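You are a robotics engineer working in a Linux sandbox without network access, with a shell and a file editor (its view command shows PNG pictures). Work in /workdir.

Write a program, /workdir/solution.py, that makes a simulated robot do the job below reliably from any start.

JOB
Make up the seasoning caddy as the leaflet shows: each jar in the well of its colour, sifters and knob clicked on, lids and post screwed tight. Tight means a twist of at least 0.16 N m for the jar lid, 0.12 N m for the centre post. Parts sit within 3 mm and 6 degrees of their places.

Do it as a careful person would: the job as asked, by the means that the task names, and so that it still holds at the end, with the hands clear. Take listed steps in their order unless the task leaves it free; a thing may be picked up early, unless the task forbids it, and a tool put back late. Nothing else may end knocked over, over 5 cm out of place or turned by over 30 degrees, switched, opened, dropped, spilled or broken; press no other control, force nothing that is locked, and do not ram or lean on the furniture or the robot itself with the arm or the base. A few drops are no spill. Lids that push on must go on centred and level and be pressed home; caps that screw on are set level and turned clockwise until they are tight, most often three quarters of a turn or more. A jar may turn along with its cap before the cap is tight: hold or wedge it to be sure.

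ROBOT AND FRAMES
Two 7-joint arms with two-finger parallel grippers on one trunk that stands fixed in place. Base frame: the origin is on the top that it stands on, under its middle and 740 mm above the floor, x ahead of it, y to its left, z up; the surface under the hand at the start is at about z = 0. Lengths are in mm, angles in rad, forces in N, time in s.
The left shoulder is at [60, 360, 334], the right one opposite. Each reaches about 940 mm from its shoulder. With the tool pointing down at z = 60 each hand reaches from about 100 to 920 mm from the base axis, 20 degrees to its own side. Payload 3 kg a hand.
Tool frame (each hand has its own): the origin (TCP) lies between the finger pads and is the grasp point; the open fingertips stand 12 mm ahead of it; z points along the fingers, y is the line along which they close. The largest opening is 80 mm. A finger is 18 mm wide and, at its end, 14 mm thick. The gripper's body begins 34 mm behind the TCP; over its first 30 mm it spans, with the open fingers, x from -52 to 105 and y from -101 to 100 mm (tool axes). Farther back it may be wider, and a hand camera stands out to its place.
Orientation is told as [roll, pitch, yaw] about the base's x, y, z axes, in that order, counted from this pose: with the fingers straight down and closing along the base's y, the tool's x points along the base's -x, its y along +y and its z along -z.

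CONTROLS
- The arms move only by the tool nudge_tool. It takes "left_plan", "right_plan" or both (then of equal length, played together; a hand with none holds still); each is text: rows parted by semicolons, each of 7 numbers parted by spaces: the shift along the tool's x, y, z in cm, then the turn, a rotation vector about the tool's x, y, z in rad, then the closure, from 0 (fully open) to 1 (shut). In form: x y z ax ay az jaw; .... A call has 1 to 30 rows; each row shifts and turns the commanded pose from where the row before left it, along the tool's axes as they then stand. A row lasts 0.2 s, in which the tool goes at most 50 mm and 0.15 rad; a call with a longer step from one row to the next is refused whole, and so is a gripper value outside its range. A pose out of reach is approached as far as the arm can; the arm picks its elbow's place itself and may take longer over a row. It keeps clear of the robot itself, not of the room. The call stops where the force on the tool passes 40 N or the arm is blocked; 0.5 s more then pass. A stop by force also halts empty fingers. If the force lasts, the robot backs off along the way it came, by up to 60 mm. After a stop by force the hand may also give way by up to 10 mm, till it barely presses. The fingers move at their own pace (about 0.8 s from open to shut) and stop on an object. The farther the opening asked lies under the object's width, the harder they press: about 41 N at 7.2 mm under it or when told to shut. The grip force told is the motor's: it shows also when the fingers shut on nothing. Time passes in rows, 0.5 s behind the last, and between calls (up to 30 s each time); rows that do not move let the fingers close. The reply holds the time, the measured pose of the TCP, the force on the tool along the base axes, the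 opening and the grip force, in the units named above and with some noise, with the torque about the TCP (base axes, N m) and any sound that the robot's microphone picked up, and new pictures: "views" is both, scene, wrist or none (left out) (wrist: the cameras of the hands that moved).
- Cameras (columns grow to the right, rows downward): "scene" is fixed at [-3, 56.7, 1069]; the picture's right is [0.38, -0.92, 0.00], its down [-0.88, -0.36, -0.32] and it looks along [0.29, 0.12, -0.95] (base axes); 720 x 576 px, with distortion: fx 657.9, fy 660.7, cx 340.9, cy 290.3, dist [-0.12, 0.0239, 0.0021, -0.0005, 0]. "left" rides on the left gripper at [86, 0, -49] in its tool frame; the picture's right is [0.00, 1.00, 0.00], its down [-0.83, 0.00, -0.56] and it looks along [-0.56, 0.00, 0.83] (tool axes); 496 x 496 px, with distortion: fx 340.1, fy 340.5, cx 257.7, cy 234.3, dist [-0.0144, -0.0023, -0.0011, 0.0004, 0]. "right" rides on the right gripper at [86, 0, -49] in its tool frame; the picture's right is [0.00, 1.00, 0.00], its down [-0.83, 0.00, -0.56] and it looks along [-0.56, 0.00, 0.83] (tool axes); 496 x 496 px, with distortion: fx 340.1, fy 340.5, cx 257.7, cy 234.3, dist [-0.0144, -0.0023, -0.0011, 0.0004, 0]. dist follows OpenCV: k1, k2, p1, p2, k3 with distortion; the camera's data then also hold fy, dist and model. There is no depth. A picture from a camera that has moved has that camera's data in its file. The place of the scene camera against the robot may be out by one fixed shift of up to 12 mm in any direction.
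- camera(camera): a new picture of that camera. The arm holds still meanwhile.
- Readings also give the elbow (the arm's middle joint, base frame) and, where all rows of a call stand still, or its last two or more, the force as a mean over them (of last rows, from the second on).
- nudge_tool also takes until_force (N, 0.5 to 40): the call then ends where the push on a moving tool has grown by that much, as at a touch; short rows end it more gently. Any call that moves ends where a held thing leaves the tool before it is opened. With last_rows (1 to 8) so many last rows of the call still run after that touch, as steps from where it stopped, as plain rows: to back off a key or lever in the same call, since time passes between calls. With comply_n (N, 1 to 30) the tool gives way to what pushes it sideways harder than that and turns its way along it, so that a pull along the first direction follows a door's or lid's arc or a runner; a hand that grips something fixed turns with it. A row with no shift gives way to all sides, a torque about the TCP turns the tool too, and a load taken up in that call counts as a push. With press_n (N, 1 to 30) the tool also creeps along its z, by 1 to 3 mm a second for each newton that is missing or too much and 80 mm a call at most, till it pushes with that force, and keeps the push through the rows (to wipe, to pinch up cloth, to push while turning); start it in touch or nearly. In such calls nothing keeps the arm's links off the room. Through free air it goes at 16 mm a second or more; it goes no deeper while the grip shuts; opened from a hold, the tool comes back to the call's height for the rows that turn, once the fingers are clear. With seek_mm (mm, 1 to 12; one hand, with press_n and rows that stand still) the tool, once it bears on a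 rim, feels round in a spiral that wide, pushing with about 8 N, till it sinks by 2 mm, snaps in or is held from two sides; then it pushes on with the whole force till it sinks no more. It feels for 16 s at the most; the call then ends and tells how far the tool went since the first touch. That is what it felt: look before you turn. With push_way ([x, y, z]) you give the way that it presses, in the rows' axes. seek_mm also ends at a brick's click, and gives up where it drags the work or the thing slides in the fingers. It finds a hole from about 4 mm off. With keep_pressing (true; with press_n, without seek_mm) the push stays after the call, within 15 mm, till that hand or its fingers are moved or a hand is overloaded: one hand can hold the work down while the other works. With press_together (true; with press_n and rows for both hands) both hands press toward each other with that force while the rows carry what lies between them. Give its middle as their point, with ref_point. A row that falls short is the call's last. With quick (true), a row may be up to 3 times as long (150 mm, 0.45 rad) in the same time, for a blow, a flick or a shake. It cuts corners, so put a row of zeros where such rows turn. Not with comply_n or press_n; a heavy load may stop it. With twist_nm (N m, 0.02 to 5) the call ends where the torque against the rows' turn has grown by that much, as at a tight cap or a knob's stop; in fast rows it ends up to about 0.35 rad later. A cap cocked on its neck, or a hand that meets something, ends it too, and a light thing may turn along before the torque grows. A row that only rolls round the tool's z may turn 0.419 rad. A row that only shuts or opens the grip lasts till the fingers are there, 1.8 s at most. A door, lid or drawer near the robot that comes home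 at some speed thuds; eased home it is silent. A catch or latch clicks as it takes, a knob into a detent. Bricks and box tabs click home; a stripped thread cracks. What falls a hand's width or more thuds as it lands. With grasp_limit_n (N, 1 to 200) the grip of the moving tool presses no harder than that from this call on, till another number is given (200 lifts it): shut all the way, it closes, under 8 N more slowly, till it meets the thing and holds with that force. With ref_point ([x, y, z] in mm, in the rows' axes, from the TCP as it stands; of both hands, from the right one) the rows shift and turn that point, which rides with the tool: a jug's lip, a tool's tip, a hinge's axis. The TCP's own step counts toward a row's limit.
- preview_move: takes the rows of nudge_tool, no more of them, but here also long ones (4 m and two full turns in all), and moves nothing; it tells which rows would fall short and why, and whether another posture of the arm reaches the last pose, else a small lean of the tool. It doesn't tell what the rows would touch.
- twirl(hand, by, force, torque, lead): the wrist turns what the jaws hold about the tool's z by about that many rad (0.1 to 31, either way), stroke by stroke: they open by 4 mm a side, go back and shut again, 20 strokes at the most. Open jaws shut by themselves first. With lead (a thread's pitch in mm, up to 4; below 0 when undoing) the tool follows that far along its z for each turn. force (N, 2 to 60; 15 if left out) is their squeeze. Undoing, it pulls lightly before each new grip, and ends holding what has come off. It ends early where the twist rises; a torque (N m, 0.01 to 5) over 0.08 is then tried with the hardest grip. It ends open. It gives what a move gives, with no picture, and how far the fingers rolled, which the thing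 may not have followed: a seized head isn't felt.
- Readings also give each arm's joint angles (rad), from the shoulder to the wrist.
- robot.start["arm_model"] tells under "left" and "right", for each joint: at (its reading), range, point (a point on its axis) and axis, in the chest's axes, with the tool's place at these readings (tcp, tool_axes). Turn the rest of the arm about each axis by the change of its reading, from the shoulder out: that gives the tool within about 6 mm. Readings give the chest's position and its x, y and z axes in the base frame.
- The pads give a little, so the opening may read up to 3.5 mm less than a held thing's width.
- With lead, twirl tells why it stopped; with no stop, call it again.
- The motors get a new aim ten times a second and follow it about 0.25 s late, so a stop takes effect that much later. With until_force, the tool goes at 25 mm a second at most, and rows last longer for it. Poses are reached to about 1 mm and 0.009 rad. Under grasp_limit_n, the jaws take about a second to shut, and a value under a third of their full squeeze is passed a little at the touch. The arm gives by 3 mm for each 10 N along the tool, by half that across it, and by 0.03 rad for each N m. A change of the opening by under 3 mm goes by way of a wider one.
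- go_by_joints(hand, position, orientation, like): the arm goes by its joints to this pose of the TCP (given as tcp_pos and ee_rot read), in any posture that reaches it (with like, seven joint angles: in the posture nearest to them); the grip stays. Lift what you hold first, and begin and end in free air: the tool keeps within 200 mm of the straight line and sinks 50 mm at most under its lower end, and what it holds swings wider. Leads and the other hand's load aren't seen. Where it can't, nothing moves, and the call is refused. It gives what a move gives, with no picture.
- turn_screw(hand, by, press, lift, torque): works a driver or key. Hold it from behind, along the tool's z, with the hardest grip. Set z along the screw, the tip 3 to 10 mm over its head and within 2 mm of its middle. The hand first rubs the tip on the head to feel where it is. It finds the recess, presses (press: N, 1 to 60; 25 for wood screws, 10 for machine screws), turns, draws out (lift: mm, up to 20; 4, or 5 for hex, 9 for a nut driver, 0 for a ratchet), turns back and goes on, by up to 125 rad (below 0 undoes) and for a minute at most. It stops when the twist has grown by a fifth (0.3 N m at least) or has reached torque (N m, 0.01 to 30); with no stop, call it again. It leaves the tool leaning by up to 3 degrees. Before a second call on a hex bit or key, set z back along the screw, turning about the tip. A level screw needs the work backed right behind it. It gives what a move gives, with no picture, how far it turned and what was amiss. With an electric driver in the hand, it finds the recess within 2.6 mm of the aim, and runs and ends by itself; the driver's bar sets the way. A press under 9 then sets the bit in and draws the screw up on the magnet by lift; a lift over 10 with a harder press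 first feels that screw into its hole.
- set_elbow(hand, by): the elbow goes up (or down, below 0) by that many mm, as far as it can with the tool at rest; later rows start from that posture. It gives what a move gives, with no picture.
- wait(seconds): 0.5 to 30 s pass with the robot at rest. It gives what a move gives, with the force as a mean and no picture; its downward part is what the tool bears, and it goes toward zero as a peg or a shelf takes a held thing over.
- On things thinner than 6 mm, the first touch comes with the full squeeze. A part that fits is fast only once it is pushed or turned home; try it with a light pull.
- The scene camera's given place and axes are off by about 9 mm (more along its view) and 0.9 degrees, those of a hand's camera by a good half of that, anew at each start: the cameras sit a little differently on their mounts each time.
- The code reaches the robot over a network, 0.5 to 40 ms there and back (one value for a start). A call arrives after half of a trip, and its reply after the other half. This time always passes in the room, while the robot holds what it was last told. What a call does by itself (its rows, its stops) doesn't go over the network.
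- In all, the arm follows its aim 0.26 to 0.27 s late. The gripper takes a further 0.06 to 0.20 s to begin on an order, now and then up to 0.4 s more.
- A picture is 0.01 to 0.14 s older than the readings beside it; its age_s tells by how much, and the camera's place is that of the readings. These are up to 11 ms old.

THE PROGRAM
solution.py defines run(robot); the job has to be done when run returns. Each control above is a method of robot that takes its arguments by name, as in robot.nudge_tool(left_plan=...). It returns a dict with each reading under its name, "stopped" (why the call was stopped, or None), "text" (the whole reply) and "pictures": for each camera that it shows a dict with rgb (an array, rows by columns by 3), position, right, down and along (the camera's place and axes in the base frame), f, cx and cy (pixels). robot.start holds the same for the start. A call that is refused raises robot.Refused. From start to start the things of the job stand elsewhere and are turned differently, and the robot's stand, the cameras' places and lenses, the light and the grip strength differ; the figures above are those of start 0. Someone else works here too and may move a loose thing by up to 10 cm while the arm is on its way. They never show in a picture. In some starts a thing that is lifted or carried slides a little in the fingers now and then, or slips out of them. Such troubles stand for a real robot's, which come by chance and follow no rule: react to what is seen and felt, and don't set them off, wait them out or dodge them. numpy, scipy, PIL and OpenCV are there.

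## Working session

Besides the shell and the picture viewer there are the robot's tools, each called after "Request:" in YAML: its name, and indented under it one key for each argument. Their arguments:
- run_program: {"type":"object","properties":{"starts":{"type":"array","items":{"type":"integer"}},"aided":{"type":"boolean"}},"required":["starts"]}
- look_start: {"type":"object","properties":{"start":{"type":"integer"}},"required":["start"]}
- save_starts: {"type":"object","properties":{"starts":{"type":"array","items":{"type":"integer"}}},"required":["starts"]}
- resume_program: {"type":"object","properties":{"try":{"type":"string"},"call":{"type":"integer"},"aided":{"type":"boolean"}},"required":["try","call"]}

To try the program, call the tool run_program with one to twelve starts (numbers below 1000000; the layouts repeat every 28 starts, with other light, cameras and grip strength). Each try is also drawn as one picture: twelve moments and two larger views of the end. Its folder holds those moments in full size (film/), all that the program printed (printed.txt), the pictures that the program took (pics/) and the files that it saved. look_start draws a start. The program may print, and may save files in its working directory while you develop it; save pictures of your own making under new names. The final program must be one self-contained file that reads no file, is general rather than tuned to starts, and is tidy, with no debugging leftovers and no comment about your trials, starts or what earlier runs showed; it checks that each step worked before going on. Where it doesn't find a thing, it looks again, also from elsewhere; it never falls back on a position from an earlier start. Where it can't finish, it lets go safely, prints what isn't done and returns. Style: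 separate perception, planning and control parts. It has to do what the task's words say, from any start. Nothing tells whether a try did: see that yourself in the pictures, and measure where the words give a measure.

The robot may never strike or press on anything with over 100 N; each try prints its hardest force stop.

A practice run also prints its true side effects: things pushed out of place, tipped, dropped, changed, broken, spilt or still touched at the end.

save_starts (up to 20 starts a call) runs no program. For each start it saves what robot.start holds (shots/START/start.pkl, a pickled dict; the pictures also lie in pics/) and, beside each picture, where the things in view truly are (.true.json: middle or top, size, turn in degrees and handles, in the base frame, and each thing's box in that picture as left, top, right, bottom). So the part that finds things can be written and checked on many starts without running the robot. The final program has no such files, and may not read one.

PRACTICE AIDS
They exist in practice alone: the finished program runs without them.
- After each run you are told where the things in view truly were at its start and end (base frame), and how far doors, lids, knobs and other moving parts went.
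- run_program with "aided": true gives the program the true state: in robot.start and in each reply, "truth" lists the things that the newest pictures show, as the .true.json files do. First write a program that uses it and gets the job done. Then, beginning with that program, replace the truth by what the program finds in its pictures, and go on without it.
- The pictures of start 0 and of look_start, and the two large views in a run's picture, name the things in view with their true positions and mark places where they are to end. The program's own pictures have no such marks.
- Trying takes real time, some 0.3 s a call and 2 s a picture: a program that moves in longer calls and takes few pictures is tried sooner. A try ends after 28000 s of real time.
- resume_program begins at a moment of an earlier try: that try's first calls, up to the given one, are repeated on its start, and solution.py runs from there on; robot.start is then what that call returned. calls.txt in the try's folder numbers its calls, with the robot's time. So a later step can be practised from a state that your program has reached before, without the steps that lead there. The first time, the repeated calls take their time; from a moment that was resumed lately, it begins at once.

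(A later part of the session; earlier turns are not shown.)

View /workdir/dev/m.jpg

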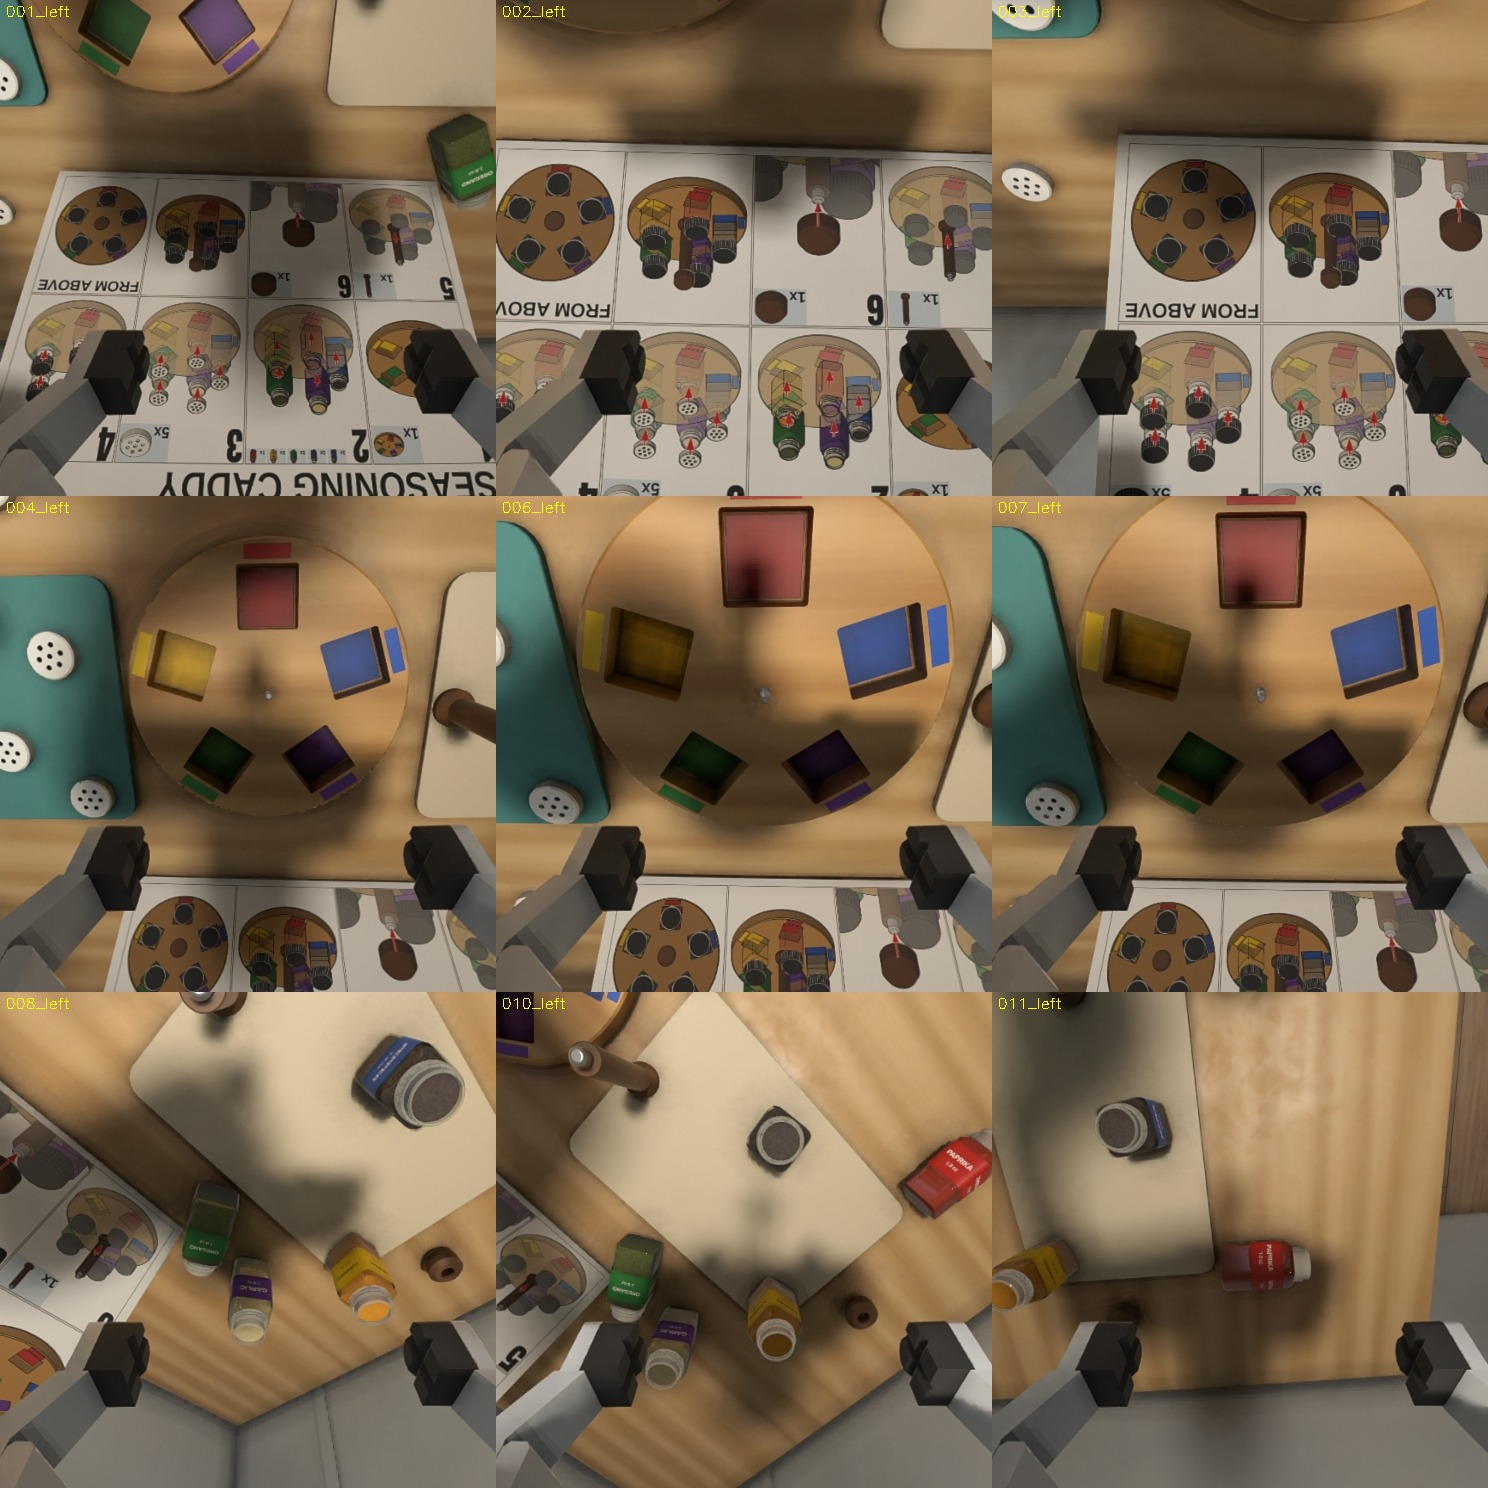

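```bash
cd /workdir; python3 - <<'E'
import json,pickle
names=set()
for s in range(28):
    seen={}
    for c in ['scene','left','right']:
        t=json.load(open(f'/workdir/shots/{s}/pics/000_{c}.true.json'))
        for th in t['things']:
            seen[(th['name'],tuple(th['centre']))]=th
    for (n,c),th in seen.items():
        if 'knob' in n or ('post' in n and th['tilt']) or (' jar' in n and th['tilt']) or (n not in names): print(s,{k:v for k,v in th.items() if k!='box'})
        names.add(n)
E
grep -o '{"name": "carrying knob[^}]*}' runs/004_start0/printed.txt | head -1
cat runs/004_start0/pics/013_right.json; grep -A12 "MOVE right \[262" runs/004_start0/printed.txt | grep right_
```

```text
0 {'name': 'caddy base', 'centre': [292.0, 302.0, 20.0], 'size': [225.0, 226.0, 40.0], 'yaw': -90.0, 'tilt': 0, 'foot_top_z': [0.0, 40.0]}
0 {'name': 'turmeric jar', 'centre': [384.0, 731.0, 56.0], 'size': [44.0, 44.0, 96.0], 'yaw': 99.0, 'tilt': 0, 'foot_top_z': [8.0, 104.0]}
0 {'name': 'oregano jar', 'centre': [477.0, 597.0, 22.0], 'size': [44.0, 44.0, 96.0], 'yaw': 120.0, 'tilt': 90, 'foot_top_z': [0.0, 44.0]}
0 {'name': 'garlic jar', 'centre': [495.0, 680.0, 48.0], 'size': [44.0, 44.0, 96.0], 'yaw': -54.0, 'tilt': 0, 'foot_top_z': [0.0, 96.0]}
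0 {'name': 'pepper jar', 'centre': [252.0, 595.0, 56.0], 'size': [44.0, 44.0, 96.0], 'yaw': -81.0, 'tilt': 0, 'foot_top_z': [8.0, 104.0]}
0 {'name': 'sifter', 'centre': [133.0, 93.0, 5.0], 'size': [39.0, 39.0, 9.0], 'yaw': 141.0, 'tilt': 0, 'foot_top_z': [0.0, 9.0]}
0 {'name': 'jar lid', 'centre': [233.0, 57.0, 19.0], 'size': [47.0, 47.0, 21.0], 'yaw': -90.0, 'tilt': 0, 'foot_top_z': [8.0, 29.0]}
0 {'name': 'centre post', 'centre': [309.0, 463.0, 77.0], 'size': [34.0, 34.0, 137.0], 'yaw': 159.0, 'tilt': 0, 'foot_top_z': [8.0, 145.0]}
1 {'name': 'paprika jar', 'centre': [65.0, 784.0, 48.0], 'size': [44.0, 44.0, 96.0], 'yaw': 139.0, 'tilt': 0, 'foot_top_z': [0.0, 96.0]}
2 {'name': 'carrying knob', 'centre': [342.0, 468.0, 23.0], 'size': [38.0, 38.0, 29.0], 'yaw': -104.0, 'tilt': 0, 'foot_top_z': [8.0, 37.0]}
3 {'name': 'oregano jar', 'centre': [475.0, 763.0, 22.0], 'size': [44.0, 44.0, 96.0], 'yaw': 97.0, 'tilt': 90, 'foot_top_z': [0.0, 44.0]}
5 {'name': 'oregano jar', 'centre': [503.0, 705.0, 22.0], 'size': [44.0, 44.0, 96.0], 'yaw': -78.0, 'tilt': 90, 'foot_top_z': [0.0, 44.0]}
6 {'name': 'pepper jar', 'centre': [150.0, 74.0, 22.0], 'size': [44.0, 44.0, 96.0], 'yaw': -103.0, 'tilt': 90, 'foot_top_z': [0.0, 44.0]}
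6 {'name': 'carrying knob', 'centre': [218.0, 197.0, 23.0], 'size': [38.0, 38.0, 29.0], 'yaw': -44.0, 'tilt': 0, 'foot_top_z': [8.0, 37.0]}
8 {'name': 'turmeric jar', 'centre': [213.0, 625.0, 22.0], 'size': [44.0, 44.0, 96.0], 'yaw': -91.0, 'tilt': 90, 'foot_top_z': [0.0, 44.0]}
8 {'name': 'carrying knob', 'centre': [429.0, 311.0, 19.0], 'size': [38.0, 38.0, 29.0], 'yaw': 90.0, 'tilt': 24, 'foot_top_z': [-2.0, 40.0]}
10 {'name': 'paprika jar', 'centre': [461.0, 558.0, 22.0], 'size': [44.0, 44.0, 96.0], 'yaw': 34.0, 'tilt': 90, 'foot_top_z': [0.0, 44.0]}
10 {'name': 'oregano jar', 'centre': [117.0, 715.0, 22.0], 'size': [44.0, 44.0, 96.0], 'yaw': 83.0, 'tilt': 90, 'foot_top_z': [0.0, 44.0]}
10 {'name': 'carrying knob', 'centre': [116.0, 825.0, 15.0], 'size': [38.0, 38.0, 29.0], 'yaw': 3.0, 'tilt': 0, 'foot_top_z': [0.0, 29.0]}
10 {'name': 'seasoning caddy leaflet', 'centre': [596.0, 479.0, 133.0], 'size': [420.0, 193.0, 265.0], 'yaw': -90.0, 'tilt': 0, 'foot_top_z': [0.0, 265.0]}
11 {'name': 'turmeric jar', 'centre': [201.0, 422.0, 22.0], 'size': [44.0, 44.0, 96.0], 'yaw': 18.0, 'tilt': 90, 'foot_top_z': [0.0, 44.0]}
11 {'name': 'carrying knob', 'centre': [360.0, 318.0, 23.0], 'size': [38.0, 38.0, 29.0], 'yaw': 164.0, 'tilt': 0, 'foot_top_z': [8.0, 37.0]}
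12 {'name': 'carrying knob', 'centre': [214.0, 671.0, 23.0], 'size': [38.0, 38.0, 29.0], 'yaw': -169.0, 'tilt': 0, 'foot_top_z': [8.0, 37.0]}
12 {'name': 'beige cutting board', 'centre': [312.0, 520.0, 4.0], 'size': [316.0, 216.0, 8.0], 'yaw': -91.0, 'tilt': 0, 'foot_top_z': [0.0, 8.0]}
13 {'name': 'oregano jar', 'centre': [173.0, 269.0, 52.0], 'size': [44.0, 44.0, 96.0], 'yaw': -25.0, 'tilt': 15, 'foot_top_z': [0.0, 104.0]}
13 {'name': 'pepper jar', 'centre': [481.0, 340.0, 22.0], 'size': [44.0, 44.0, 96.0], 'yaw': -19.0, 'tilt': 90, 'foot_top_z': [0.0, 44.0]}
14 {'name': 'paprika jar', 'centre': [146.0, 692.0, 22.0], 'size': [44.0, 44.0, 96.0], 'yaw': -84.0, 'tilt': 90, 'foot_top_z': [0.0, 44.0]}
15 {'name': 'turmeric jar', 'centre': [183.0, 799.0, 22.0], 'size': [44.0, 44.0, 96.0], 'yaw': 90.0, 'tilt': 90, 'foot_top_z': [0.0, 44.0]}
17 {'name': 'carrying knob', 'centre': [306.0, 579.0, 23.0], 'size': [38.0, 38.0, 29.0], 'yaw': 173.0, 'tilt': 0, 'foot_top_z': [8.0, 37.0]}
18 {'name': 'paprika jar', 'centre': [490.0, 834.0, 22.0], 'size': [44.0, 44.0, 96.0], 'yaw': -3.0, 'tilt': 90, 'foot_top_z': [0.0, 44.0]}
18 {'name': 'oregano jar', 'centre': [210.0, 888.0, 52.0], 'size': [44.0, 44.0, 96.0], 'yaw': -45.0, 'tilt': 11, 'foot_top_z': [-1.0, 105.0]}
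19 {'name': 'oregano jar', 'centre': [475.0, 332.0, 22.0], 'size': [44.0, 44.0, 96.0], 'yaw': -57.0, 'tilt': 90, 'foot_top_z': [0.0, 44.0]}
22 {'name': 'carrying knob', 'centre': [338.0, 606.0, 23.0], 'size': [38.0, 38.0, 29.0], 'yaw': -93.0, 'tilt': 0, 'foot_top_z': [8.0, 37.0]}
22 {'name': 'teal cutting board', 'centre': [310.0, 115.0, 4.0], 'size': [316.0, 216.0, 8.0], 'yaw': -90.0, 'tilt': 0, 'foot_top_z': [0.0, 8.0]}
24 {'name': 'paprika jar', 'centre': [126.0, 497.0, 22.0], 'size': [44.0, 44.0, 96.0], 'yaw': 154.0, 'tilt': 90, 'foot_top_z': [0.0, 44.0]}
24 {'name': 'turmeric jar', 'centre': [177.0, 555.0, 52.0], 'size': [44.0, 44.0, 96.0], 'yaw': -48.0, 'tilt': 11, 'foot_top_z': [-1.0, 105.0]}
26 {'name': 'paprika jar', 'centre': [466.0, 587.0, 22.0], 'size': [44.0, 44.0, 96.0], 'yaw': 120.0, 'tilt': 90, 'foot_top_z': [0.0, 44.0]}
27 {'name': 'oregano jar', 'centre': [463.0, 488.0, 22.0], 'size': [44.0, 44.0, 96.0], 'yaw': -9.0, 'tilt': 90, 'foot_top_z': [0.0, 44.0]}
27 {'name': 'garlic jar', 'centre': [143.0, 630.0, 22.0], 'size': [44.0, 44.0, 96.0], 'yaw': -67.0, 'tilt': 90, 'foot_top_z': [0.0, 44.0]}
{"position": [177.4, 128.7, 147.8], "right": [0.0011, 1.0, -0.0022], "down": [0.8305, 0.0002, 0.5571], "along": [0.5571, -0.0025, -0.8305], "f": 340.1, "cx": 257.7, "cy": 234.3, "fy": 340.5, "dist": [-0.0144, -0.0023, -0.0011, 0.0004, 0], "model": "radial", "age_s": 0.124}right_tcp_pos: [262.6, 128.6, 99.2]
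right_ee_rot: [-0.002, 0.007, -0.002]
right_contact_force: [-1.3, 0.2, 0.2]
```

```bash
cd /workdir; cat > dev/k0.py <<'E'
import pickle,numpy as np,re,ast
from scipy.spatial.transform import Rotation as Rot
d=pickle.load(open('shots/0/start.pkl','rb'))
R0=np.diag([-1.,1,-1])
def fk(m,q):
    R=np.eye(3);t=np.zeros(3)
    for i in range(7):
        a=np.array(m['axis'][i]);a/=np.linalg.norm(a);p=np.array(m['point'][i])
        Ri=Rot.from_rotvec(a*(q[i]-m['at'][i])).as_matrix()
        t=t+R@(p-Ri@p);R=R@Ri
    return R@np.array(m['tcp'])+t+[0,0,334],R@np.array(m['tool_axes']).T
txt=open('runs/004_start0/printed.txt').read()
for h in ['left','right']:
    P=[ast.literal_eval(x) for x in re.findall(h+r'_tcp_pos: (.*)',txt)]
    E=[ast.literal_eval(x) for x in re.findall(h+r'_ee_rot: (.*)',txt)]
    Q=[ast.literal_eval(x) for x in re.findall(h+r'_joint angles: (.*)',txt)]
    for p,e,q in zip(P,E,Q):
        pp,R=fk(d['arm_model'][h],q)
        print(h,np.round(pp-p,1),np.round(Rot.from_matrix(R@(Rot.from_euler('xyz',e).as_matrix()@R0).T).as_rotvec(),4),q)
for s in [0,1,6]:
  d=pickle.load(open(f'shots/{s}/start.pkl','rb'))
  for h in ['left','right']:
    m=d['arm_model'][h]
    R=np.eye(3);t=np.zeros(3);o=[]
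    for i in range(7):
        a=np.array(m['axis'][i]);a/=np.linalg.norm(a);p=np.array(m['point'][i])
        o.append((np.round(R@p+t,1).tolist(),np.round(R@a,3).tolist()))
        Ri=Rot.from_rotvec(a*(0-m['at'][i])).as_matrix()
        t=t+R@(p-Ri@p);R=R@Ri
    print(h,o,[np.round(x,3).tolist() for x in fk(m,np.zeros(7))],m['range'][6])
E
python3 dev/k0.py
```

```text
left [ 0.2 -0.5  0.1] [ 0.0002 -0.0017 -0.0018] [-0.195, -0.55, 0.136, 2.693, 0.08, 0.993, -0.122]
left [-0.3 -0.2 -0.6] [-0.0005  0.0033 -0.0011] [-0.106, -0.408, 0.098, 2.993, 0.199, 0.264, -0.197]
left [ 0.5 -0.4  0.6] [-0.0018 -0.0022 -0.0015] [-0.094, -0.358, 0.445, 2.937, 0.161, 0.248, 0.202]
left [ 0.8 -0.1  0.7] [ 0.0006 -0.002  -0.0018] [-0.026, -0.62, 0.246, 2.909, 0.209, 1.145, 0.028]
left [ 0.2 -0.4  0.1] [-0.001  -0.0003 -0.0005] [-0.723, -1.435, 1.349, 3.033, 1.285, 1.536, -0.618]
left [ 0.  -0.5 -0.1] [-0.0013  0.0003 -0.0005] [-0.764, -1.421, 1.335, 3.002, 1.243, 1.555, -0.628]
left [-0.1 -0.3 -0.1] [ 0.0013  0.002  -0.0025] [-1.574, -0.927, 0.988, 2.735, 0.806, 1.187, -0.407]
left [ 0.6 -0.6 -0.2] [-0.0013 -0.0018 -0.0015] [-1.883, -0.677, 0.96, 2.48, 0.447, 1.433, -0.466]
left [0.1 0.  0.2] [ 0.0004 -0.0007 -0.0007] [-2.169, -0.705, 0.775, 2.59, 0.442, 1.443, -0.237]
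left [0.2 0.  0.3] [ 0.0004 -0.0007 -0.0007] [-2.169, -0.705, 0.775, 2.59, 0.442, 1.443, -0.237]
left [0.4 0.1 0.3] [ 0.0014 -0.0006 -0.0018] [-2.168, -0.705, 0.775, 2.59, 0.442, 1.442, -0.237]
left [0.4 0.  0.3] [ 0.0004 -0.0004 -0.0007] [-2.168, -0.705, 0.775, 2.59, 0.442, 1.443, -0.236]
right [-0.5  0.8  0.3] [ 0.001  -0.0001  0.0007] [0.705, 0.419, 0.077, 1.534, -0.033, 1.189, 0.787]
right [-0.8  0.4 -0.8] [-0.0004  0.0033  0.0008] [0.705, 0.419, 0.077, 1.536, -0.033, 1.189, 0.787]
right [-0.6  0.9  0.1] [ 0.001  -0.0001  0.0007] [0.705, 0.419, 0.077, 1.534, -0.033, 1.189, 0.787]
right [-0.5  0.7  0.1] [ 0.001  -0.0001  0.0007] [0.705, 0.419, 0.077, 1.534, -0.033, 1.189, 0.787]
right [-0.5  0.7  0.1] [ 0.001  -0.0001  0.0007] [0.705, 0.419, 0.077, 1.534, -0.033, 1.189, 0.787]
right [-0.5  0.7  0.1] [ 0.001  -0.0001  0.0007] [0.705, 0.419, 0.077, 1.534, -0.033, 1.189, 0.787]
right [-0.5  0.8  0.1] [ 0.001  -0.0001  0.0007] [0.705, 0.419, 0.077, 1.534, -0.033, 1.189, 0.787]
right [-0.6  0.4 -0.1] [-0.001   0.0019  0.0007] [0.705, 0.419, 0.077, 1.534, -0.033, 1.189, 0.787]
right [ 0.4 -0.1  0.1] [ 0.001  -0.0001 -0.0013] [0.703, 0.419, 0.077, 1.534, -0.033, 1.189, 0.787]
right [0.1 0.5 0.9] [ 0.0016 -0.0007  0.0009] [0.735, -0.079, 0.199, 2.358, 0.288, 1.056, 0.764]
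right [0.2 0.1 0.1] [ 0.0004 -0.0008 -0.0001] [0.951, 0.354, 0.213, 2.292, -0.14, 0.511, 1.276]
right [-0.2  0.  -0.1] [-0.0015  0.0004 -0.0007] [0.923, 0.188, 0.236, 2.564, -0.115, 0.394, 1.257]
left [([60.0, 360.0, 0.0], [0.0, 0.0, -1.0]), ([60.0, 360.0, 0.0], [0.0, 1.0, 0.0]), ([60.0, 360.0, 316.0], [0.0, -0.0, -1.0]), ([142.5, 360.0, 316.0], [0.0, 1.0, -0.0]), ([59.9, 360.0, 700.0], [0.0, -0.0, -1.0]), ([59.9, 360.0, 700.0], [0.0, 1.0, -0.0]), ([-28.1, 360.1, 807.0], [0.0, -0.0, -1.0])] [[-28.1, 360.072, 1240.98], [[1.0, 0.0, -0.0], [-0.0, 1.0, 0.0], [0.0, -0.0, 1.0]]] [-3.64774, 2.07694]
right [([60.0, -360.0, 0.0], [0.0, 0.0, 1.0]), ([60.0, -360.0, 0.0], [-0.0, 1.0, 0.0]), ([60.0, -360.0, 316.1], [0.0, -0.0, 1.0]), ([142.5, -360.0, 316.0], [-0.0, 1.0, 0.0]), ([60.0, -359.9, 700.0], [-0.0, -0.0, 1.0]), ([60.0, -359.9, 700.0], [0.0, 1.0, 0.0]), ([-28.0, -360.1, 807.0], [0.0, -0.0, 1.0])] [[-27.964, -360.02, 1240.99], [[1.0, 0.0, 0.0], [-0.0, 1.0, -0.0], [-0.0, 0.0, 1.0]]] [-3.64774, 2.07694]
left [([60.0, 360.0, 0.0], [0.0, 0.0, -1.0]), ([60.0, 360.0, 0.0], [-0.0, 1.0, 0.0]), ([60.0, 360.0, 316.0], [-0.0, 0.0, -1.0]), ([142.5, 360.0, 316.0], [-0.0, 1.0, -0.0]), ([60.0, 360.0, 699.9], [0.0, 0.0, -1.0]), ([60.0, 360.0, 699.9], [-0.0, 1.0, 0.0]), ([-28.0, 360.0, 806.9], [0.0, 0.0, -1.0])] [[-28.064, 360.028, 1240.934], [[1.0, -0.0, -0.0], [0.0, 1.0, -0.0], [0.0, 0.0, 1.0]]] [-3.64774, 2.07694]
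right [([60.0, -360.0, 0.0], [0.0, 0.0, 1.0]), ([60.0, -360.0, 0.0], [-0.0, 1.0, 0.0]), ([60.0, -360.0, 316.0], [-0.0, 0.0, 1.0]), ([142.5, -360.0, 316.0], [0.0, 1.0, -0.0]), ([59.9, -360.0, 700.0], [-0.0, 0.0, 1.0]), ([59.9, -360.0, 700.0], [-0.0, 1.0, -0.0]), ([-28.1, -360.0, 807.1], [-0.0, 0.0, 1.0])] [[-28.081, -360.008, 1241.053], [[1.0, 0.0, -0.0], [-0.0, 1.0, 0.0], [0.0, -0.0, 1.0]]] [-3.64774, 2.07694]
left [([60.0, 360.0, 0.0], [0.0, 0.0, -1.0]), ([60.0, 360.0, 0.0], [-0.0, 1.0, 0.0]), ([59.9, 360.0, 316.0], [-0.0, -0.0, -1.0]), ([142.5, 360.0, 316.0], [-0.0, 1.0, 0.0]), ([60.0, 359.9, 700.1], [-0.0, 0.0, -1.0]), ([60.0, 359.9, 700.1], [-0.0, 1.0, 0.0]), ([-28.0, 360.0, 807.0], [0.0, 0.0, -1.0])] [[-28.003, 359.954, 1241.045], [[1.0, -0.0, -0.0], [0.0, 1.0, -0.0], [0.0, 0.0, 1.0]]] [-3.64774, 2.07694]
right [([60.0, -360.0, 0.0], [0.0, 0.0, 1.0]), ([60.0, -360.0, 0.0], [0.0, 1.0, 0.0]), ([60.0, -360.0, 316.0], [-0.0, -0.0, 1.0]), ([142.6, -360.0, 316.1], [0.0, 1.0, -0.0]), ([60.1, -360.0, 700.0], [-0.0, -0.0, 1.0]), ([60.1, -360.0, 700.0], [0.0, 1.0, -0.0]), ([-27.9, -360.0, 807.0], [-0.0, 0.0, 1.0])] [[-27.911, -360.012, 1241.049], [[1.0, 0.0, -0.0], [-0.0, 1.0, 0.0], [0.0, -0.0, 1.0]]] [-3.64774, 2.07694]
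```

```bash
cd /workdir; python3 -c "import torch" 2>&1 | tail -1; pip list 2>/dev/null | head -40; which gcc g++; cat > dev/kin.py <<'E'
import numpy as np
from scipy.spatial.transform import Rotation as Rot
R0=np.diag([-1.,1,-1])
def rot_of(e): return Rot.from_euler('xyz',e).as_matrix()@R0
def eul_of(R): return Rot.from_matrix(R@R0).as_euler('xyz')
def rz(a):
    a=np.asarray(a,float);c,s=np.cos(a),np.sin(a);R=np.zeros(a.shape+(3,3))
    R[...,0,0]=c;R[...,0,1]=-s;R[...,1,0]=s;R[...,1,1]=c;R[...,2,2]=1;return R
def ry(a):
    a=np.asarray(a,float);c,s=np.cos(a),np.sin(a);R=np.zeros(a.shape+(3,3))
    R[...,0,0]=c;R[...,0,2]=s;R[...,2,0]=-s;R[...,2,2]=c;R[...,1,1]=1;return R
def wrap(a): return (a+np.pi)%(2*np.pi)-np.pi
RANGE=np.array([[-2.86234, 2.86234], [-1.72788, 1.72788], [-2.86234, 2.86234], [0.10472, 3.03687], [-2.86234, 2.86234], [-0.57596, 3.12414], [-3.64774, 2.07694]])
UP=np.array([82.5,0,316]);FO=np.array([-82.5,0,384]);WR=np.array([-88.,0,207])
SPH=[ # frame, centre, radius
(0,(0,-80,0),55),(0,(0,-30,0),58),(0,(0,0,-120),60),(0,(0,0,-180),60),(0,(0,-35,-65),58),
(1,(0,30,0),58),(1,(0,80,0),55),(1,(0,35,65),58),(1,(0,0,120),58),(1,(0,0,170),57),
(2,(0,0,216),58),(2,(25,15,262),55),(2,(82,60,316),54),(2,(82,20,316),54),
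(3,(0,-20,0),54),(3,(0,-60,0),54),(3,(-82,0,100),57),(3,(-55,-18,55),55),
(4,(0,30,0),48),(4,(0,82,0),48),(4,(0,0,-225),55),(4,(0,45,-180),42),(4,(0,78,-135),32),(4,(0,88,-95),30),(4,(0,92,-55),32),
(5,(0,-9,0),48),(5,(-45,0,0),45),(5,(-88,0,-38),45),(5,(-88,0,0),45),(5,(-88,0,35),45),(5,(-88,0,75),45)]
class Arm:
    def __init__(s,h):
        s.h=h;k=1 if h=='right' else -1
        s.sign=np.array([k,1,k,1,k,1,k.__float__()]);s.S=np.array([60.,-360*k,334])
    def frames(s,q):
        t=np.asarray(q)*s.sign;Rs=[];R=np.eye(3)
        for i in range(7):
            R=R@(rz if i%2==0 else ry)(t[...,i]);Rs.append(R)
        E=s.S+Rs[2]@UP;W=E+Rs[3]@FO;P=W+Rs[5]@WR
        S=s.S+0*E
        return Rs,[S,S,S,E,W,W,P]
    def fk(s,q):
        Rs,O=s.frames(q);return O[6],Rs[6]
    def jac(s,q):
        Rs,O=s.frames(q);J=np.zeros((6,7))
        for i in range(7):
            a=Rs[i][:,2 if i%2==0 else 1]*s.sign[i]
            J[:3,i]=np.cross(a,O[6]-O[i])/1000;J[3:,i]=a
        return J
    def spheres(s,q):
        Rs,O=s.frames(q)
        return np.stack([O[f]+Rs[f]@np.array(c,float) for f,c,r in SPH],-2),np.array([r for f,c,r in SPH])
    def ik(s,p,R,n=72):
        q7=np.linspace(*RANGE[6],n);t7=q7*s.sign[6]
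        R6=R@rz(-t7);v=p-R6@WR-s.S
        L1,L2=np.linalg.norm(UP),np.linalg.norm(FO)
        c=((v*v).sum(1)-L1**2-L2**2)/(2*L1*L2)
        t4=np.arctan2(82.5,316)+np.arctan2(82.5,384)+np.arccos(np.clip(c,-1,1))
        v4=FO+ry(-t4)@UP;v6=np.einsum('nji,nj->ni',R6,v)
        sn=-v6[:,1]/v4[:,0];ok=(abs(c)<1)&(abs(sn)<=1);a=np.arcsin(np.clip(sn,-1,1));out=[]
        for t5 in(a,wrap(np.pi-a)):
            t6=np.arctan2(v4[:,0]*np.cos(t5),v4[:,2])-np.arctan2(v6[:,0],v6[:,2]);t6=wrap(t6-1.27)+1.27
            R3=R6@ry(-t6)@rz(-t5)@ry(-t4)
            t2=np.arccos(np.clip(R3[:,2,2],-1,1));t1=np.arctan2(R3[:,1,2],R3[:,0,2]);t3=np.arctan2(R3[:,2,1],-R3[:,2,0])
            out.append(np.stack([t1,t2,t3,t4,t5,t6,t7],1)[ok])
            out.append(np.stack([wrap(t1+np.pi),-t2,wrap(t3+np.pi),t4,t5,t6,t7],1)[ok])
        q=np.concatenate(out)*s.sign
        return q[((q>=RANGE[:,0])&(q<=RANGE[:,1])).all(1)]
def project(pic,X):
    X=np.asarray(X,float)-pic['position'];x=X@pic['right'];y=X@pic['down'];z=X@pic['along']
    x=x/z;y=y/z;k1,k2,p1,p2,k3=pic['dist'];r=x*x+y*y;f=1+k1*r+k2*r*r+k3*r**3
    return np.stack([pic['f']*(x*f+2*p1*x*y+p2*(r+2*x*x))+pic['cx'],pic['fy']*(y*f+p1*(r+2*y*y)+2*p2*x*y)+pic['cy']],-1),z
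E
cat > dev/t1.py <<'E'
import sys;sys.path.insert(0,'/workdir/dev')
from kin import *
import pickle,cv2
A=Arm('left');q=np.array([-0.723,-1.435,1.349,3.033,1.285,1.536,-0.618]);p,R=A.fk(q);print(p,eul_of(R))
Q=A.ik(p,R,400);print(len(Q),Q[np.argmin(abs(Q-q).sum(1))],np.abs(A.fk(Q)[0]-p).max())
np.set_printoptions(precision=2,suppress=True,linewidth=150)
for r in [150,185,230,260,290]:
    Q=A.ik(np.array([60+r,360,110.]),rot_of([0,0,0]),40);print(r,len(Q));print(Q[Q[:,1]<0][:30:2])
ims=[]
for s in [1,12,15,7]:
    d=pickle.load(open(f'shots/{s}/start.pkl','rb'));pic=d['pictures']['scene'];im=pic['rgb'][:,:,::-1].copy()
    for h in['left','right']:
        C,r=Arm(h).spheres(np.array(d[h+'_joint angles']));uv,z=project(pic,C)
        for u,zz,rr in zip(uv,z,r): cv2.circle(im,tuple(int(x) for x in u),int(rr*pic['f']/zz),(0,0,255),1)
    ims.append(im)
cv2.imwrite('dev/m.jpg',np.vstack([np.hstack(ims[:2]),np.hstack(ims[2:])]))
E
python3 dev/t1.py
```

```text
ModuleNotFoundError: No module named 'torch'
[292.58033568 300.58206155 158.38836992] [-0.00308059  0.09163979 -0.00543679]
18 [-0.72546792 -1.44483881  1.3523986   3.03242211  1.28923198  1.54544662
 -0.62040296] 5.115907697472721e-13
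150 10
[[-0.82 -0.18  0.65  2.98 -2.8  -0.32 -3.65]
 [ 0.98 -0.21 -0.76  2.99  2.68 -0.33 -2.47]
 [ 1.2  -0.29 -0.89  3.03  2.47 -0.37 -2.18]]
185 20
[[-1.29 -0.14  1.14  2.87 -2.77 -0.35 -3.65]
 [ 1.38 -0.18 -1.18  2.89  2.65 -0.36 -2.47]
 [ 1.48 -0.28 -1.21  2.93  2.42 -0.41 -2.18]
 [ 1.57 -0.43 -1.25  2.99  2.17 -0.5  -1.89]
 [-1.55 -0.4   1.24  2.98 -2.21 -0.48  1.93]]
230 20
[[-1.98 -0.16  1.84  2.73 -2.74 -0.39 -3.65]
 [ 2.1  -0.12 -2.    2.72  2.84 -0.38 -2.77]
 [ 1.89 -0.21 -1.72  2.75  2.6  -0.41 -2.47]
 [ 1.8  -0.32 -1.57  2.8   2.36 -0.47 -2.18]
 [-1.78 -0.48  1.51  2.85 -2.12 -0.57  1.93]]
260 20
[[-0.99 -1.01  1.5   3.03  1.43  1.03 -0.86]
 [-2.42 -0.17  2.33  2.63 -2.84 -0.42 -3.5 ]
 [ 2.23 -0.21 -2.1   2.64  2.71 -0.43 -2.62]
 [ 2.02 -0.31 -1.83  2.68  2.45 -0.48 -2.33]
 [-0.97 -1.72  1.7   3.03  1.71  1.71 -0.86]]
290 30
[[-1.11 -0.87  1.51  2.95  1.35  0.9  -0.86]
 [-0.85 -0.36  1.12  3.01  0.85  0.44 -0.57]
 [ 0.71 -0.3  -0.94  3.03 -0.7   0.38  0.46]
 [ 1.04 -0.58 -1.39  2.97 -1.15  0.64  0.76]
 [-2.4  -0.26  2.28  2.54 -2.7  -0.47 -3.65]
 [ 2.56 -0.23 -2.46  2.53  2.82 -0.46 -2.77]
 [ 2.25 -0.31 -2.09  2.56  2.55 -0.49 -2.47]
 [ 1.11 -1.58 -1.64  2.93 -1.64  1.57  0.9 ]]which: no gcc in (/usr/local/sbin:/usr/local/bin:/usr/sbin:/usr/bin:/sbin:/bin)
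which: no g++ in (/usr/local/sbin:/usr/local/bin:/usr/sbin:/usr/bin:/sbin:/bin)
```

View /workdir/dev/m.jpg

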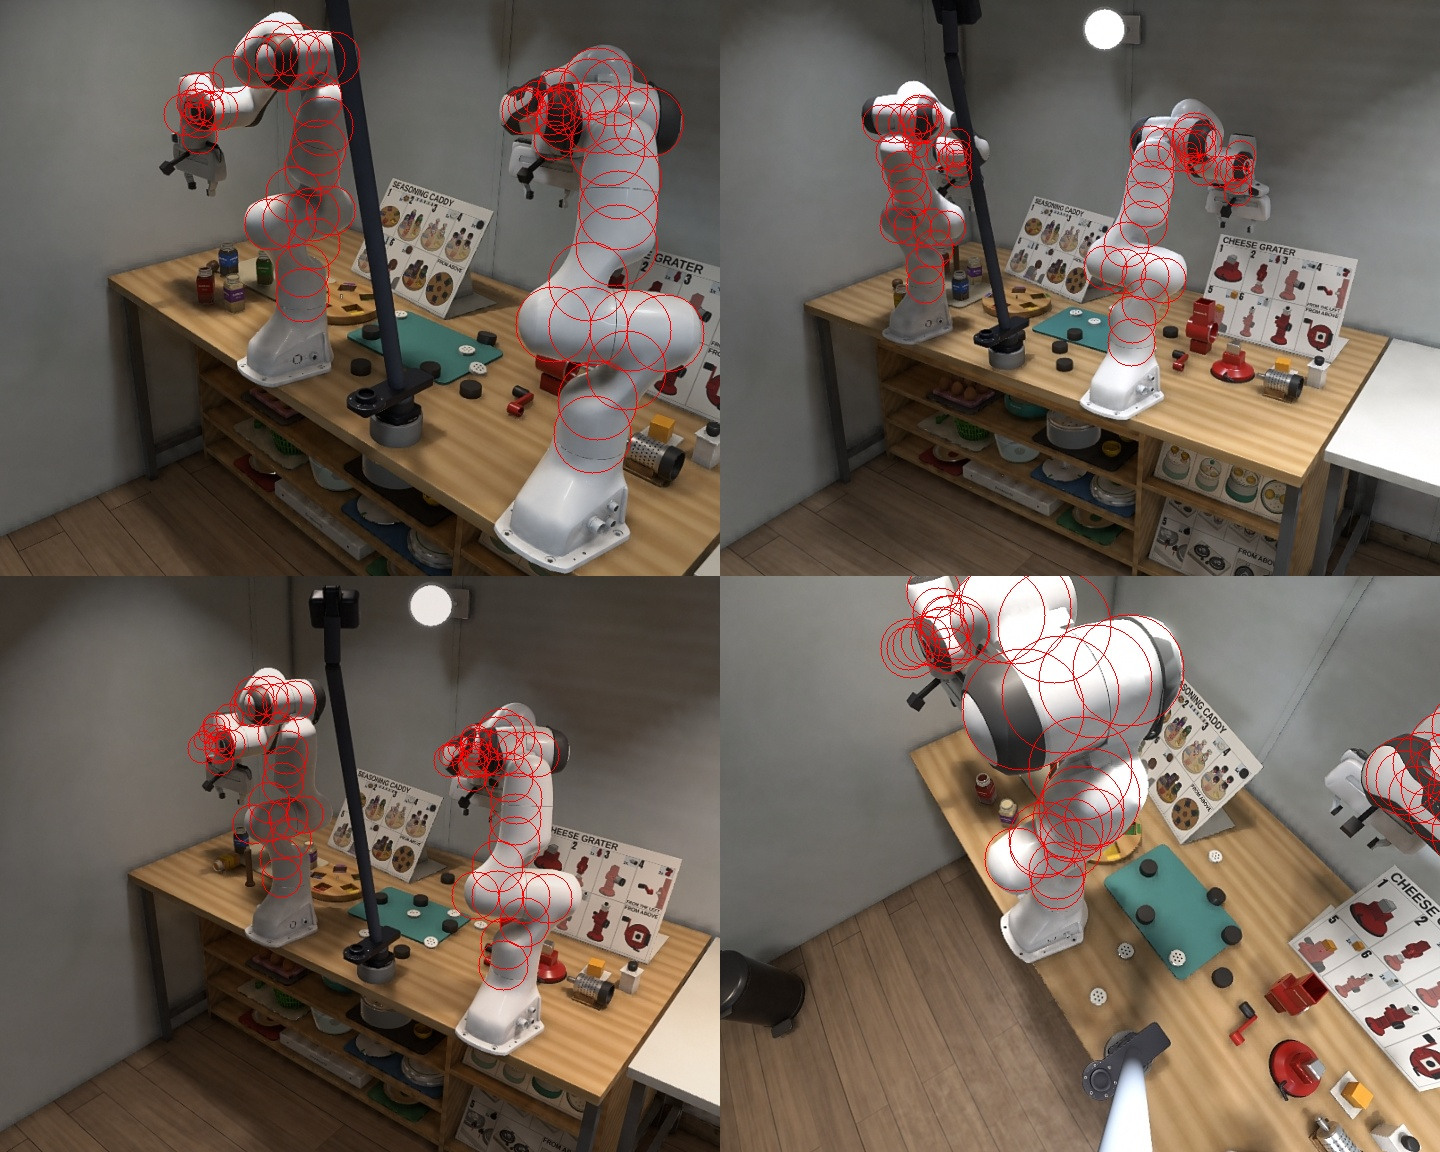

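```bash
cd /workdir; sed -i 's/(3,(-55,-18,55),55),/(3,(-55,-18,40),56),(3,(-82,0,55),55),/' dev/kin.py; cat > dev/ctl0.py <<'E'
import numpy as np,time,pickle
from kin import *
np.set_printoptions(precision=3,suppress=True,linewidth=170)
class C:
    def __init__(s,robot):
        s.r=robot;s.st=robot.start;s.log=[];s.cmd={}
        for h in['left','right']: s.sync(h)
        s.jaw={h:(0 if s.st[h+'_opening']>75 else 1) for h in s.cmd}
    def pose(s,h): return np.array(s.st[h+'_tcp_pos']),rot_of(s.st[h+'_ee_rot'])
    def q(s,h): return np.array(s.st[h+'_joint angles'])
    def sync(s,h): s.cmd[h]=s.pose(h)
    def rows(s,h,p,R,jaw,step=45,astep=0.14,hold=0):
        p0,Ra=s.cmd[h];rv=Rot.from_matrix(Ra.T@R).as_rotvec();p=np.array(p,float)
        n=int(max(np.linalg.norm(p-p0)/step,np.linalg.norm(rv)/astep))+1
        rows=[];Rc=Ra
        for i in range(n):
            rows.append([*(Rc.T@(p-p0)/n/10),*(rv/n),jaw]);Rc=Rc@Rot.from_rotvec(rv/n).as_matrix()
        rows+=[[0]*6+[jaw]]*hold
        return ';'.join(' '.join(f'{v:.5f}' for v in r) for r in rows)
    def show(s,tag,h,res,dt=0):
        base=('time','left_','right_','chest')
        extra=[l for l in res['text'].split('\n') if not l.startswith(base) and 'joints allow' not in l and not l.startswith('pictures')]
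        p,R=s.pose(h);pc,Rc=s.cmd[h]
        print(f"[{tag}] t={s.st['time']} real={dt:.1f} {h} p={p} e={np.array(s.st[h+'_ee_rot'])} err={p-pc} {Rot.from_matrix(R@Rc.T).as_rotvec()} F={s.st[h+'_contact_force']} T={s.st[h+'_torque']} op={s.st[h+'_opening']} gf={s.st[h+'_gripper_force']} q={s.q(h)} stopped={res['stopped']}",*extra,flush=True)
    def call(s,tag,h,name,**k):
        t=time.time()
        try: res=getattr(s.r,name)(**k)
        except s.r.Refused as e:
            print(f'[{tag}] REFUSED',e);return None
        s.log.append((tag,name,k,{a:b for a,b in res.items()}))
        if 'left_tcp_pos' in res: s.st=res
        s.dt=time.time()-t
        return res
    def move(s,h,p,R=None,jaw=None,step=45,astep=.14,hold=0,tag='move',**k):
        if R is None:R=s.cmd[h][1]
        R=np.array(R,float)
        if R.ndim==1:R=rot_of(R)
        if jaw is not None:s.jaw[h]=jaw
        res=s.call(tag,h,'nudge_tool',**{h+'_plan':s.rows(h,p,R,s.jaw[h],step,astep,hold)},**k)
        if res is None:return None
        s.cmd[h]=(np.array(p,float),R);s.show(tag,h,res,s.dt)
        if res['stopped'] or 'out of reach' in res['text']: s.sync(h)
        return res
    def rel(s,h,d,**k): return s.move(h,s.cmd[h][0]+np.array(d),**k)
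    def joints(s,h,p,e,like=None,tag='joints'):
        k=dict(hand=h,position=[float(x) for x in p],orientation=[float(x) for x in e])
        if like is not None:k['like']=[float(x) for x in like]
        res=s.call(tag,h,'go_by_joints',**k)
        if res is None:return None
        s.cmd[h]=(np.array(p,float),rot_of(e));s.show(tag,h,res,s.dt);return res
    def other(s,h,name,**k):
        res=s.call(name,h,name,**k)
        if res is not None:s.show(name,h,res,s.dt)
        return res
    def preview(s,h,p,e,tag='prev'):
        t=time.time()
        res=s.r.preview_move(**{h+'_plan':s.rows(h,p,rot_of(e),s.jaw[h],1e4,1e4)})
        print(f'[{tag}] {p} {e} {time.time()-t:.1f}',res['text'],flush=True);return res
    def truth(s,name):
        return [t for t in s.st['truth'] if name in t['name']]
    def save(s): pickle.dump(s.log,open('log.pkl','wb'))
E
cat > solution.py <<'E'
import sys;sys.path.insert(0,'/workdir/dev')
from ctl0 import *
def run(robot):
    c=C(robot);rng=np.random.default_rng(0)
    c.move('right',[400,-300,350],[0,0,0]);c.rel('right',[0,0,0]);c.rel('right',[0,0,0])
    c.move('right',[400,-100,350],[0,0,0],hold=2);c.other('right','wait',seconds=1)
    for i in range(24):
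        c.move('right',[rng.uniform(330,480),rng.uniform(-600,100),rng.uniform(300,420)],[rng.uniform(-.3,.3),rng.uniform(-.3,.3),rng.uniform(-1.2,1.2)],hold=2,tag='rand')
    c.move('right',[400,-400,350],[0,0,0])
    c.other('right','set_elbow',hand='right',by=-60);c.rel('right',[0,0,0]);c.rel('right',[0,50,0]);c.rel('right',[0,-50,0])
    c.other('right','set_elbow',hand='right',by=60)
    A=Arm('left')
    c.move('left',[420,400,300],[0,0,0])
    for r in [150,185,230,260]:
        for yaw in [0,1.57,-1.57,3.1]:
            c.preview('left',[60+r,360,130],[0,0,yaw])
    for r,yaw in [(230,3.0),(185,3.0),(150,3.0),(185,1.57),(185,-1.57),(230,0)]:
        p=np.array([60+r,360,170.]);Q=A.ik(p,rot_of([0,0,yaw]),200)
        m=np.minimum(Q-RANGE[:,0],RANGE[:,1]-Q).min(1) if len(Q) else []
        if not len(Q):print('noik');continue
        q=Q[np.argmax(m)];print('like',q)
        if c.joints('left',p,[0,0,yaw],q) is not None:
            c.rel('left',[0,0,-40],hold=2);c.rel('left',[0,0,80],views='scene',hold=2);c.rel('left',[0,0,80],hold=2)
    c.save()
E
```

```text
(no output)
```

Request:
run_program:
  starts: [15]
  aided: true

```text
start 15: the program ran to its end; ended at 90 s after 58 calls; force stops 0; side effects: none; picture: runs/005_start15/film.png
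truly, at the start (base frame, mm): caddy base middle [320.0, 408.0, 20.0], turned -91.0 degrees; paprika jar middle [284.0, 579.0, 56.0], turned 69.0 degrees; turmeric jar middle [183.0, 799.0, 22.0], turned 90.0 degrees; oregano jar middle [426.0, 776.0, 56.0], turned -125.0 degrees; garlic jar middle [354.0, 565.0, 56.0], turned -76.0 degrees; pepper jar middle [297.0, 844.0, 56.0], turned -70.0 degrees; sifter middle [310.0, 98.0, 13.0], turned -110.0 degrees; jar lid middle [317.0, 230.0, 19.0], turned -99.0 degrees; sifter middle [137.0, 147.0, 5.0], turned 2.0 degrees; jar lid middle [385.0, 125.0, 19.0], turned -36.0 degrees; sifter middle [209.0, -33.0, 11.0], turned -130.0 degrees; jar lid middle [119.0, 3.0, 11.0], turned 117.0 degrees; sifter middle [388.0, 5.0, 13.0], turned -2.0 degrees; jar lid middle [582.0, 152.0, 11.0], turned 66.0 degrees; sifter middle [391.0, -87.0, 5.0], turned 83.0 degrees; jar lid middle [310.0, -31.0, 19.0], turned -123.0 degrees
truly, at the end (base frame, mm): caddy base middle [320.0, 408.0, 20.0], turned -91.0 degrees; paprika jar middle [284.0, 579.0, 56.0], turned 69.0 degrees; turmeric jar middle [183.0, 799.0, 22.0], turned 90.0 degrees; oregano jar middle [426.0, 776.0, 56.0], turned -125.0 degrees; garlic jar middle [354.0, 565.0, 56.0], turned -76.0 degrees; pepper jar middle [297.0, 844.0, 56.0], turned -70.0 degrees; sifter middle [310.0, 98.0, 13.0], turned -110.0 degrees; jar lid middle [317.0, 230.0, 19.0], turned -99.0 degrees; sifter middle [137.0, 147.0, 5.0], turned 2.0 degrees; jar lid middle [385.0, 125.0, 19.0], turned -36.0 degrees; sifter middle [209.0, -33.0, 11.0], turned -130.0 degrees; jar lid middle [119.0, 3.0, 11.0], turned 117.0 degrees; sifter middle [388.0, 5.0, 13.0], turned -2.0 degrees;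 jar lid middle [582.0, 152.0, 11.0], turned 66.0 degrees; sifter middle [391.0, -87.0, 5.0], turned 83.0 degrees; jar lid middle [310.0, -31.0, 19.0], turned -123.0 degrees
 0, 3.1] 0.6 left hand would fall short: row 1 (row 1: the arm would meet the robot's body; short by 57.0 mm and 0.82 rad; another posture of the arm reaches the last pose)
[prev] [320, 360, 130] [0, 0, 0] 0.5 left hand would fall short: row 1 (row 1: the arm would meet the robot's body; short by 9.0 mm and 0.0 rad; another posture of the arm reaches the last pose)
[prev] [320, 360, 130] [0, 0, 1.57] 0.6 left hand would fall short: row 1 (row 1: the arm would meet the robot's body; short by 9.0 mm and 0.07 rad; another posture of the arm reaches the last pose)
[prev] [320, 360, 130] [0, 0, -1.57] 0.4 left hand would fall short: row 1 (row 1: the arm would meet the robot's body; short by 9.0 mm and 0.07 rad; another posture of the arm reaches the last pose)
[prev] [320, 360, 130] [0, 0, 3.1] 0.5 left hand would fall short: row 1 (row 1: the arm would meet the robot's body; short by 14.0 mm and 0.209 rad; another posture of the arm reaches the last pose)
noik
like [ 2.473  0.309 -2.605  2.855 -2.851 -0.574 -0.541]
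[joints] t=86.9 real=5.3 left p=[245.  359.9 169.7] e=[0.    0.005 3.002] err=[ 0.  -0.1 -0.3] [-0.001 -0.005  0.002] F=[-0.2, -0.8, 0.5] T=[0.03, -0.02, 0.02] op=80.1 gf=0.1 q=[ 2.484  0.312 -2.616  2.859 -2.85  -0.569 -0.541] stopped=None
[move] t=88.0 real=1.5 left p=[246.1 359.5 129.5] e=[0.    0.005 3.002] err=[ 1.1 -0.5 -0.5] [-0.001 -0.005  0.002] F=[1.2, 0.0, -0.4] T=[0.02, 0.0, 0.0] op=80.1 gf=0.1 q=[ 2.339  0.162 -2.445  2.862 -2.876 -0.41  -0.496] stopped=None
[move] t=89.0 real=2.6 left p=[245.3 360.1 170. ] e=[0.    0.005 3.002] err=[  0.3   0.1 -40. ] [-0.001 -0.005  0.002] F=[0.3, -0.3, -0.3] T=[0.0, -0.05, 0.01] op=80.1 gf=0.1 q=[ 2.487  0.311 -2.62   2.857 -2.854 -0.571 -0.538] stopped=None left hand out of reach, approached as far as the arm can: row 2 (row 2: joint 5, 6 at its end (1 is at the shoulder); short by 41.0 mm and 0.0 rad)
[move] t=89.8 real=0.6 left p=[245.5 360.1 170.1] e=[0.    0.005 3.002] err=[  0.2   0.  -79.9] [0. 0. 0.] F=[0.2, -0.8, -0.6] T=[0.0, -0.01, 0.03] op=80.1 gf=0.1 q=[ 2.487  0.309 -2.62   2.857 -2.854 -0.571 -0.536] stopped=None left hand out of reach, approached as far as the arm can: row 1 (row 1: joint 5, 6 at its end (1 is at the shoulder); short by 39.0 mm and 0.0 rad)
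noik
like [-2.475  0.309  2.607  2.855  2.852 -0.574 -1.174]
[joints] REFUSED it found no way there; nothing moved
like [-2.485  0.307  2.615  2.855  2.857 -0.573  1.962]
[joints] REFUSED it found no way there; nothing moved
noik
```

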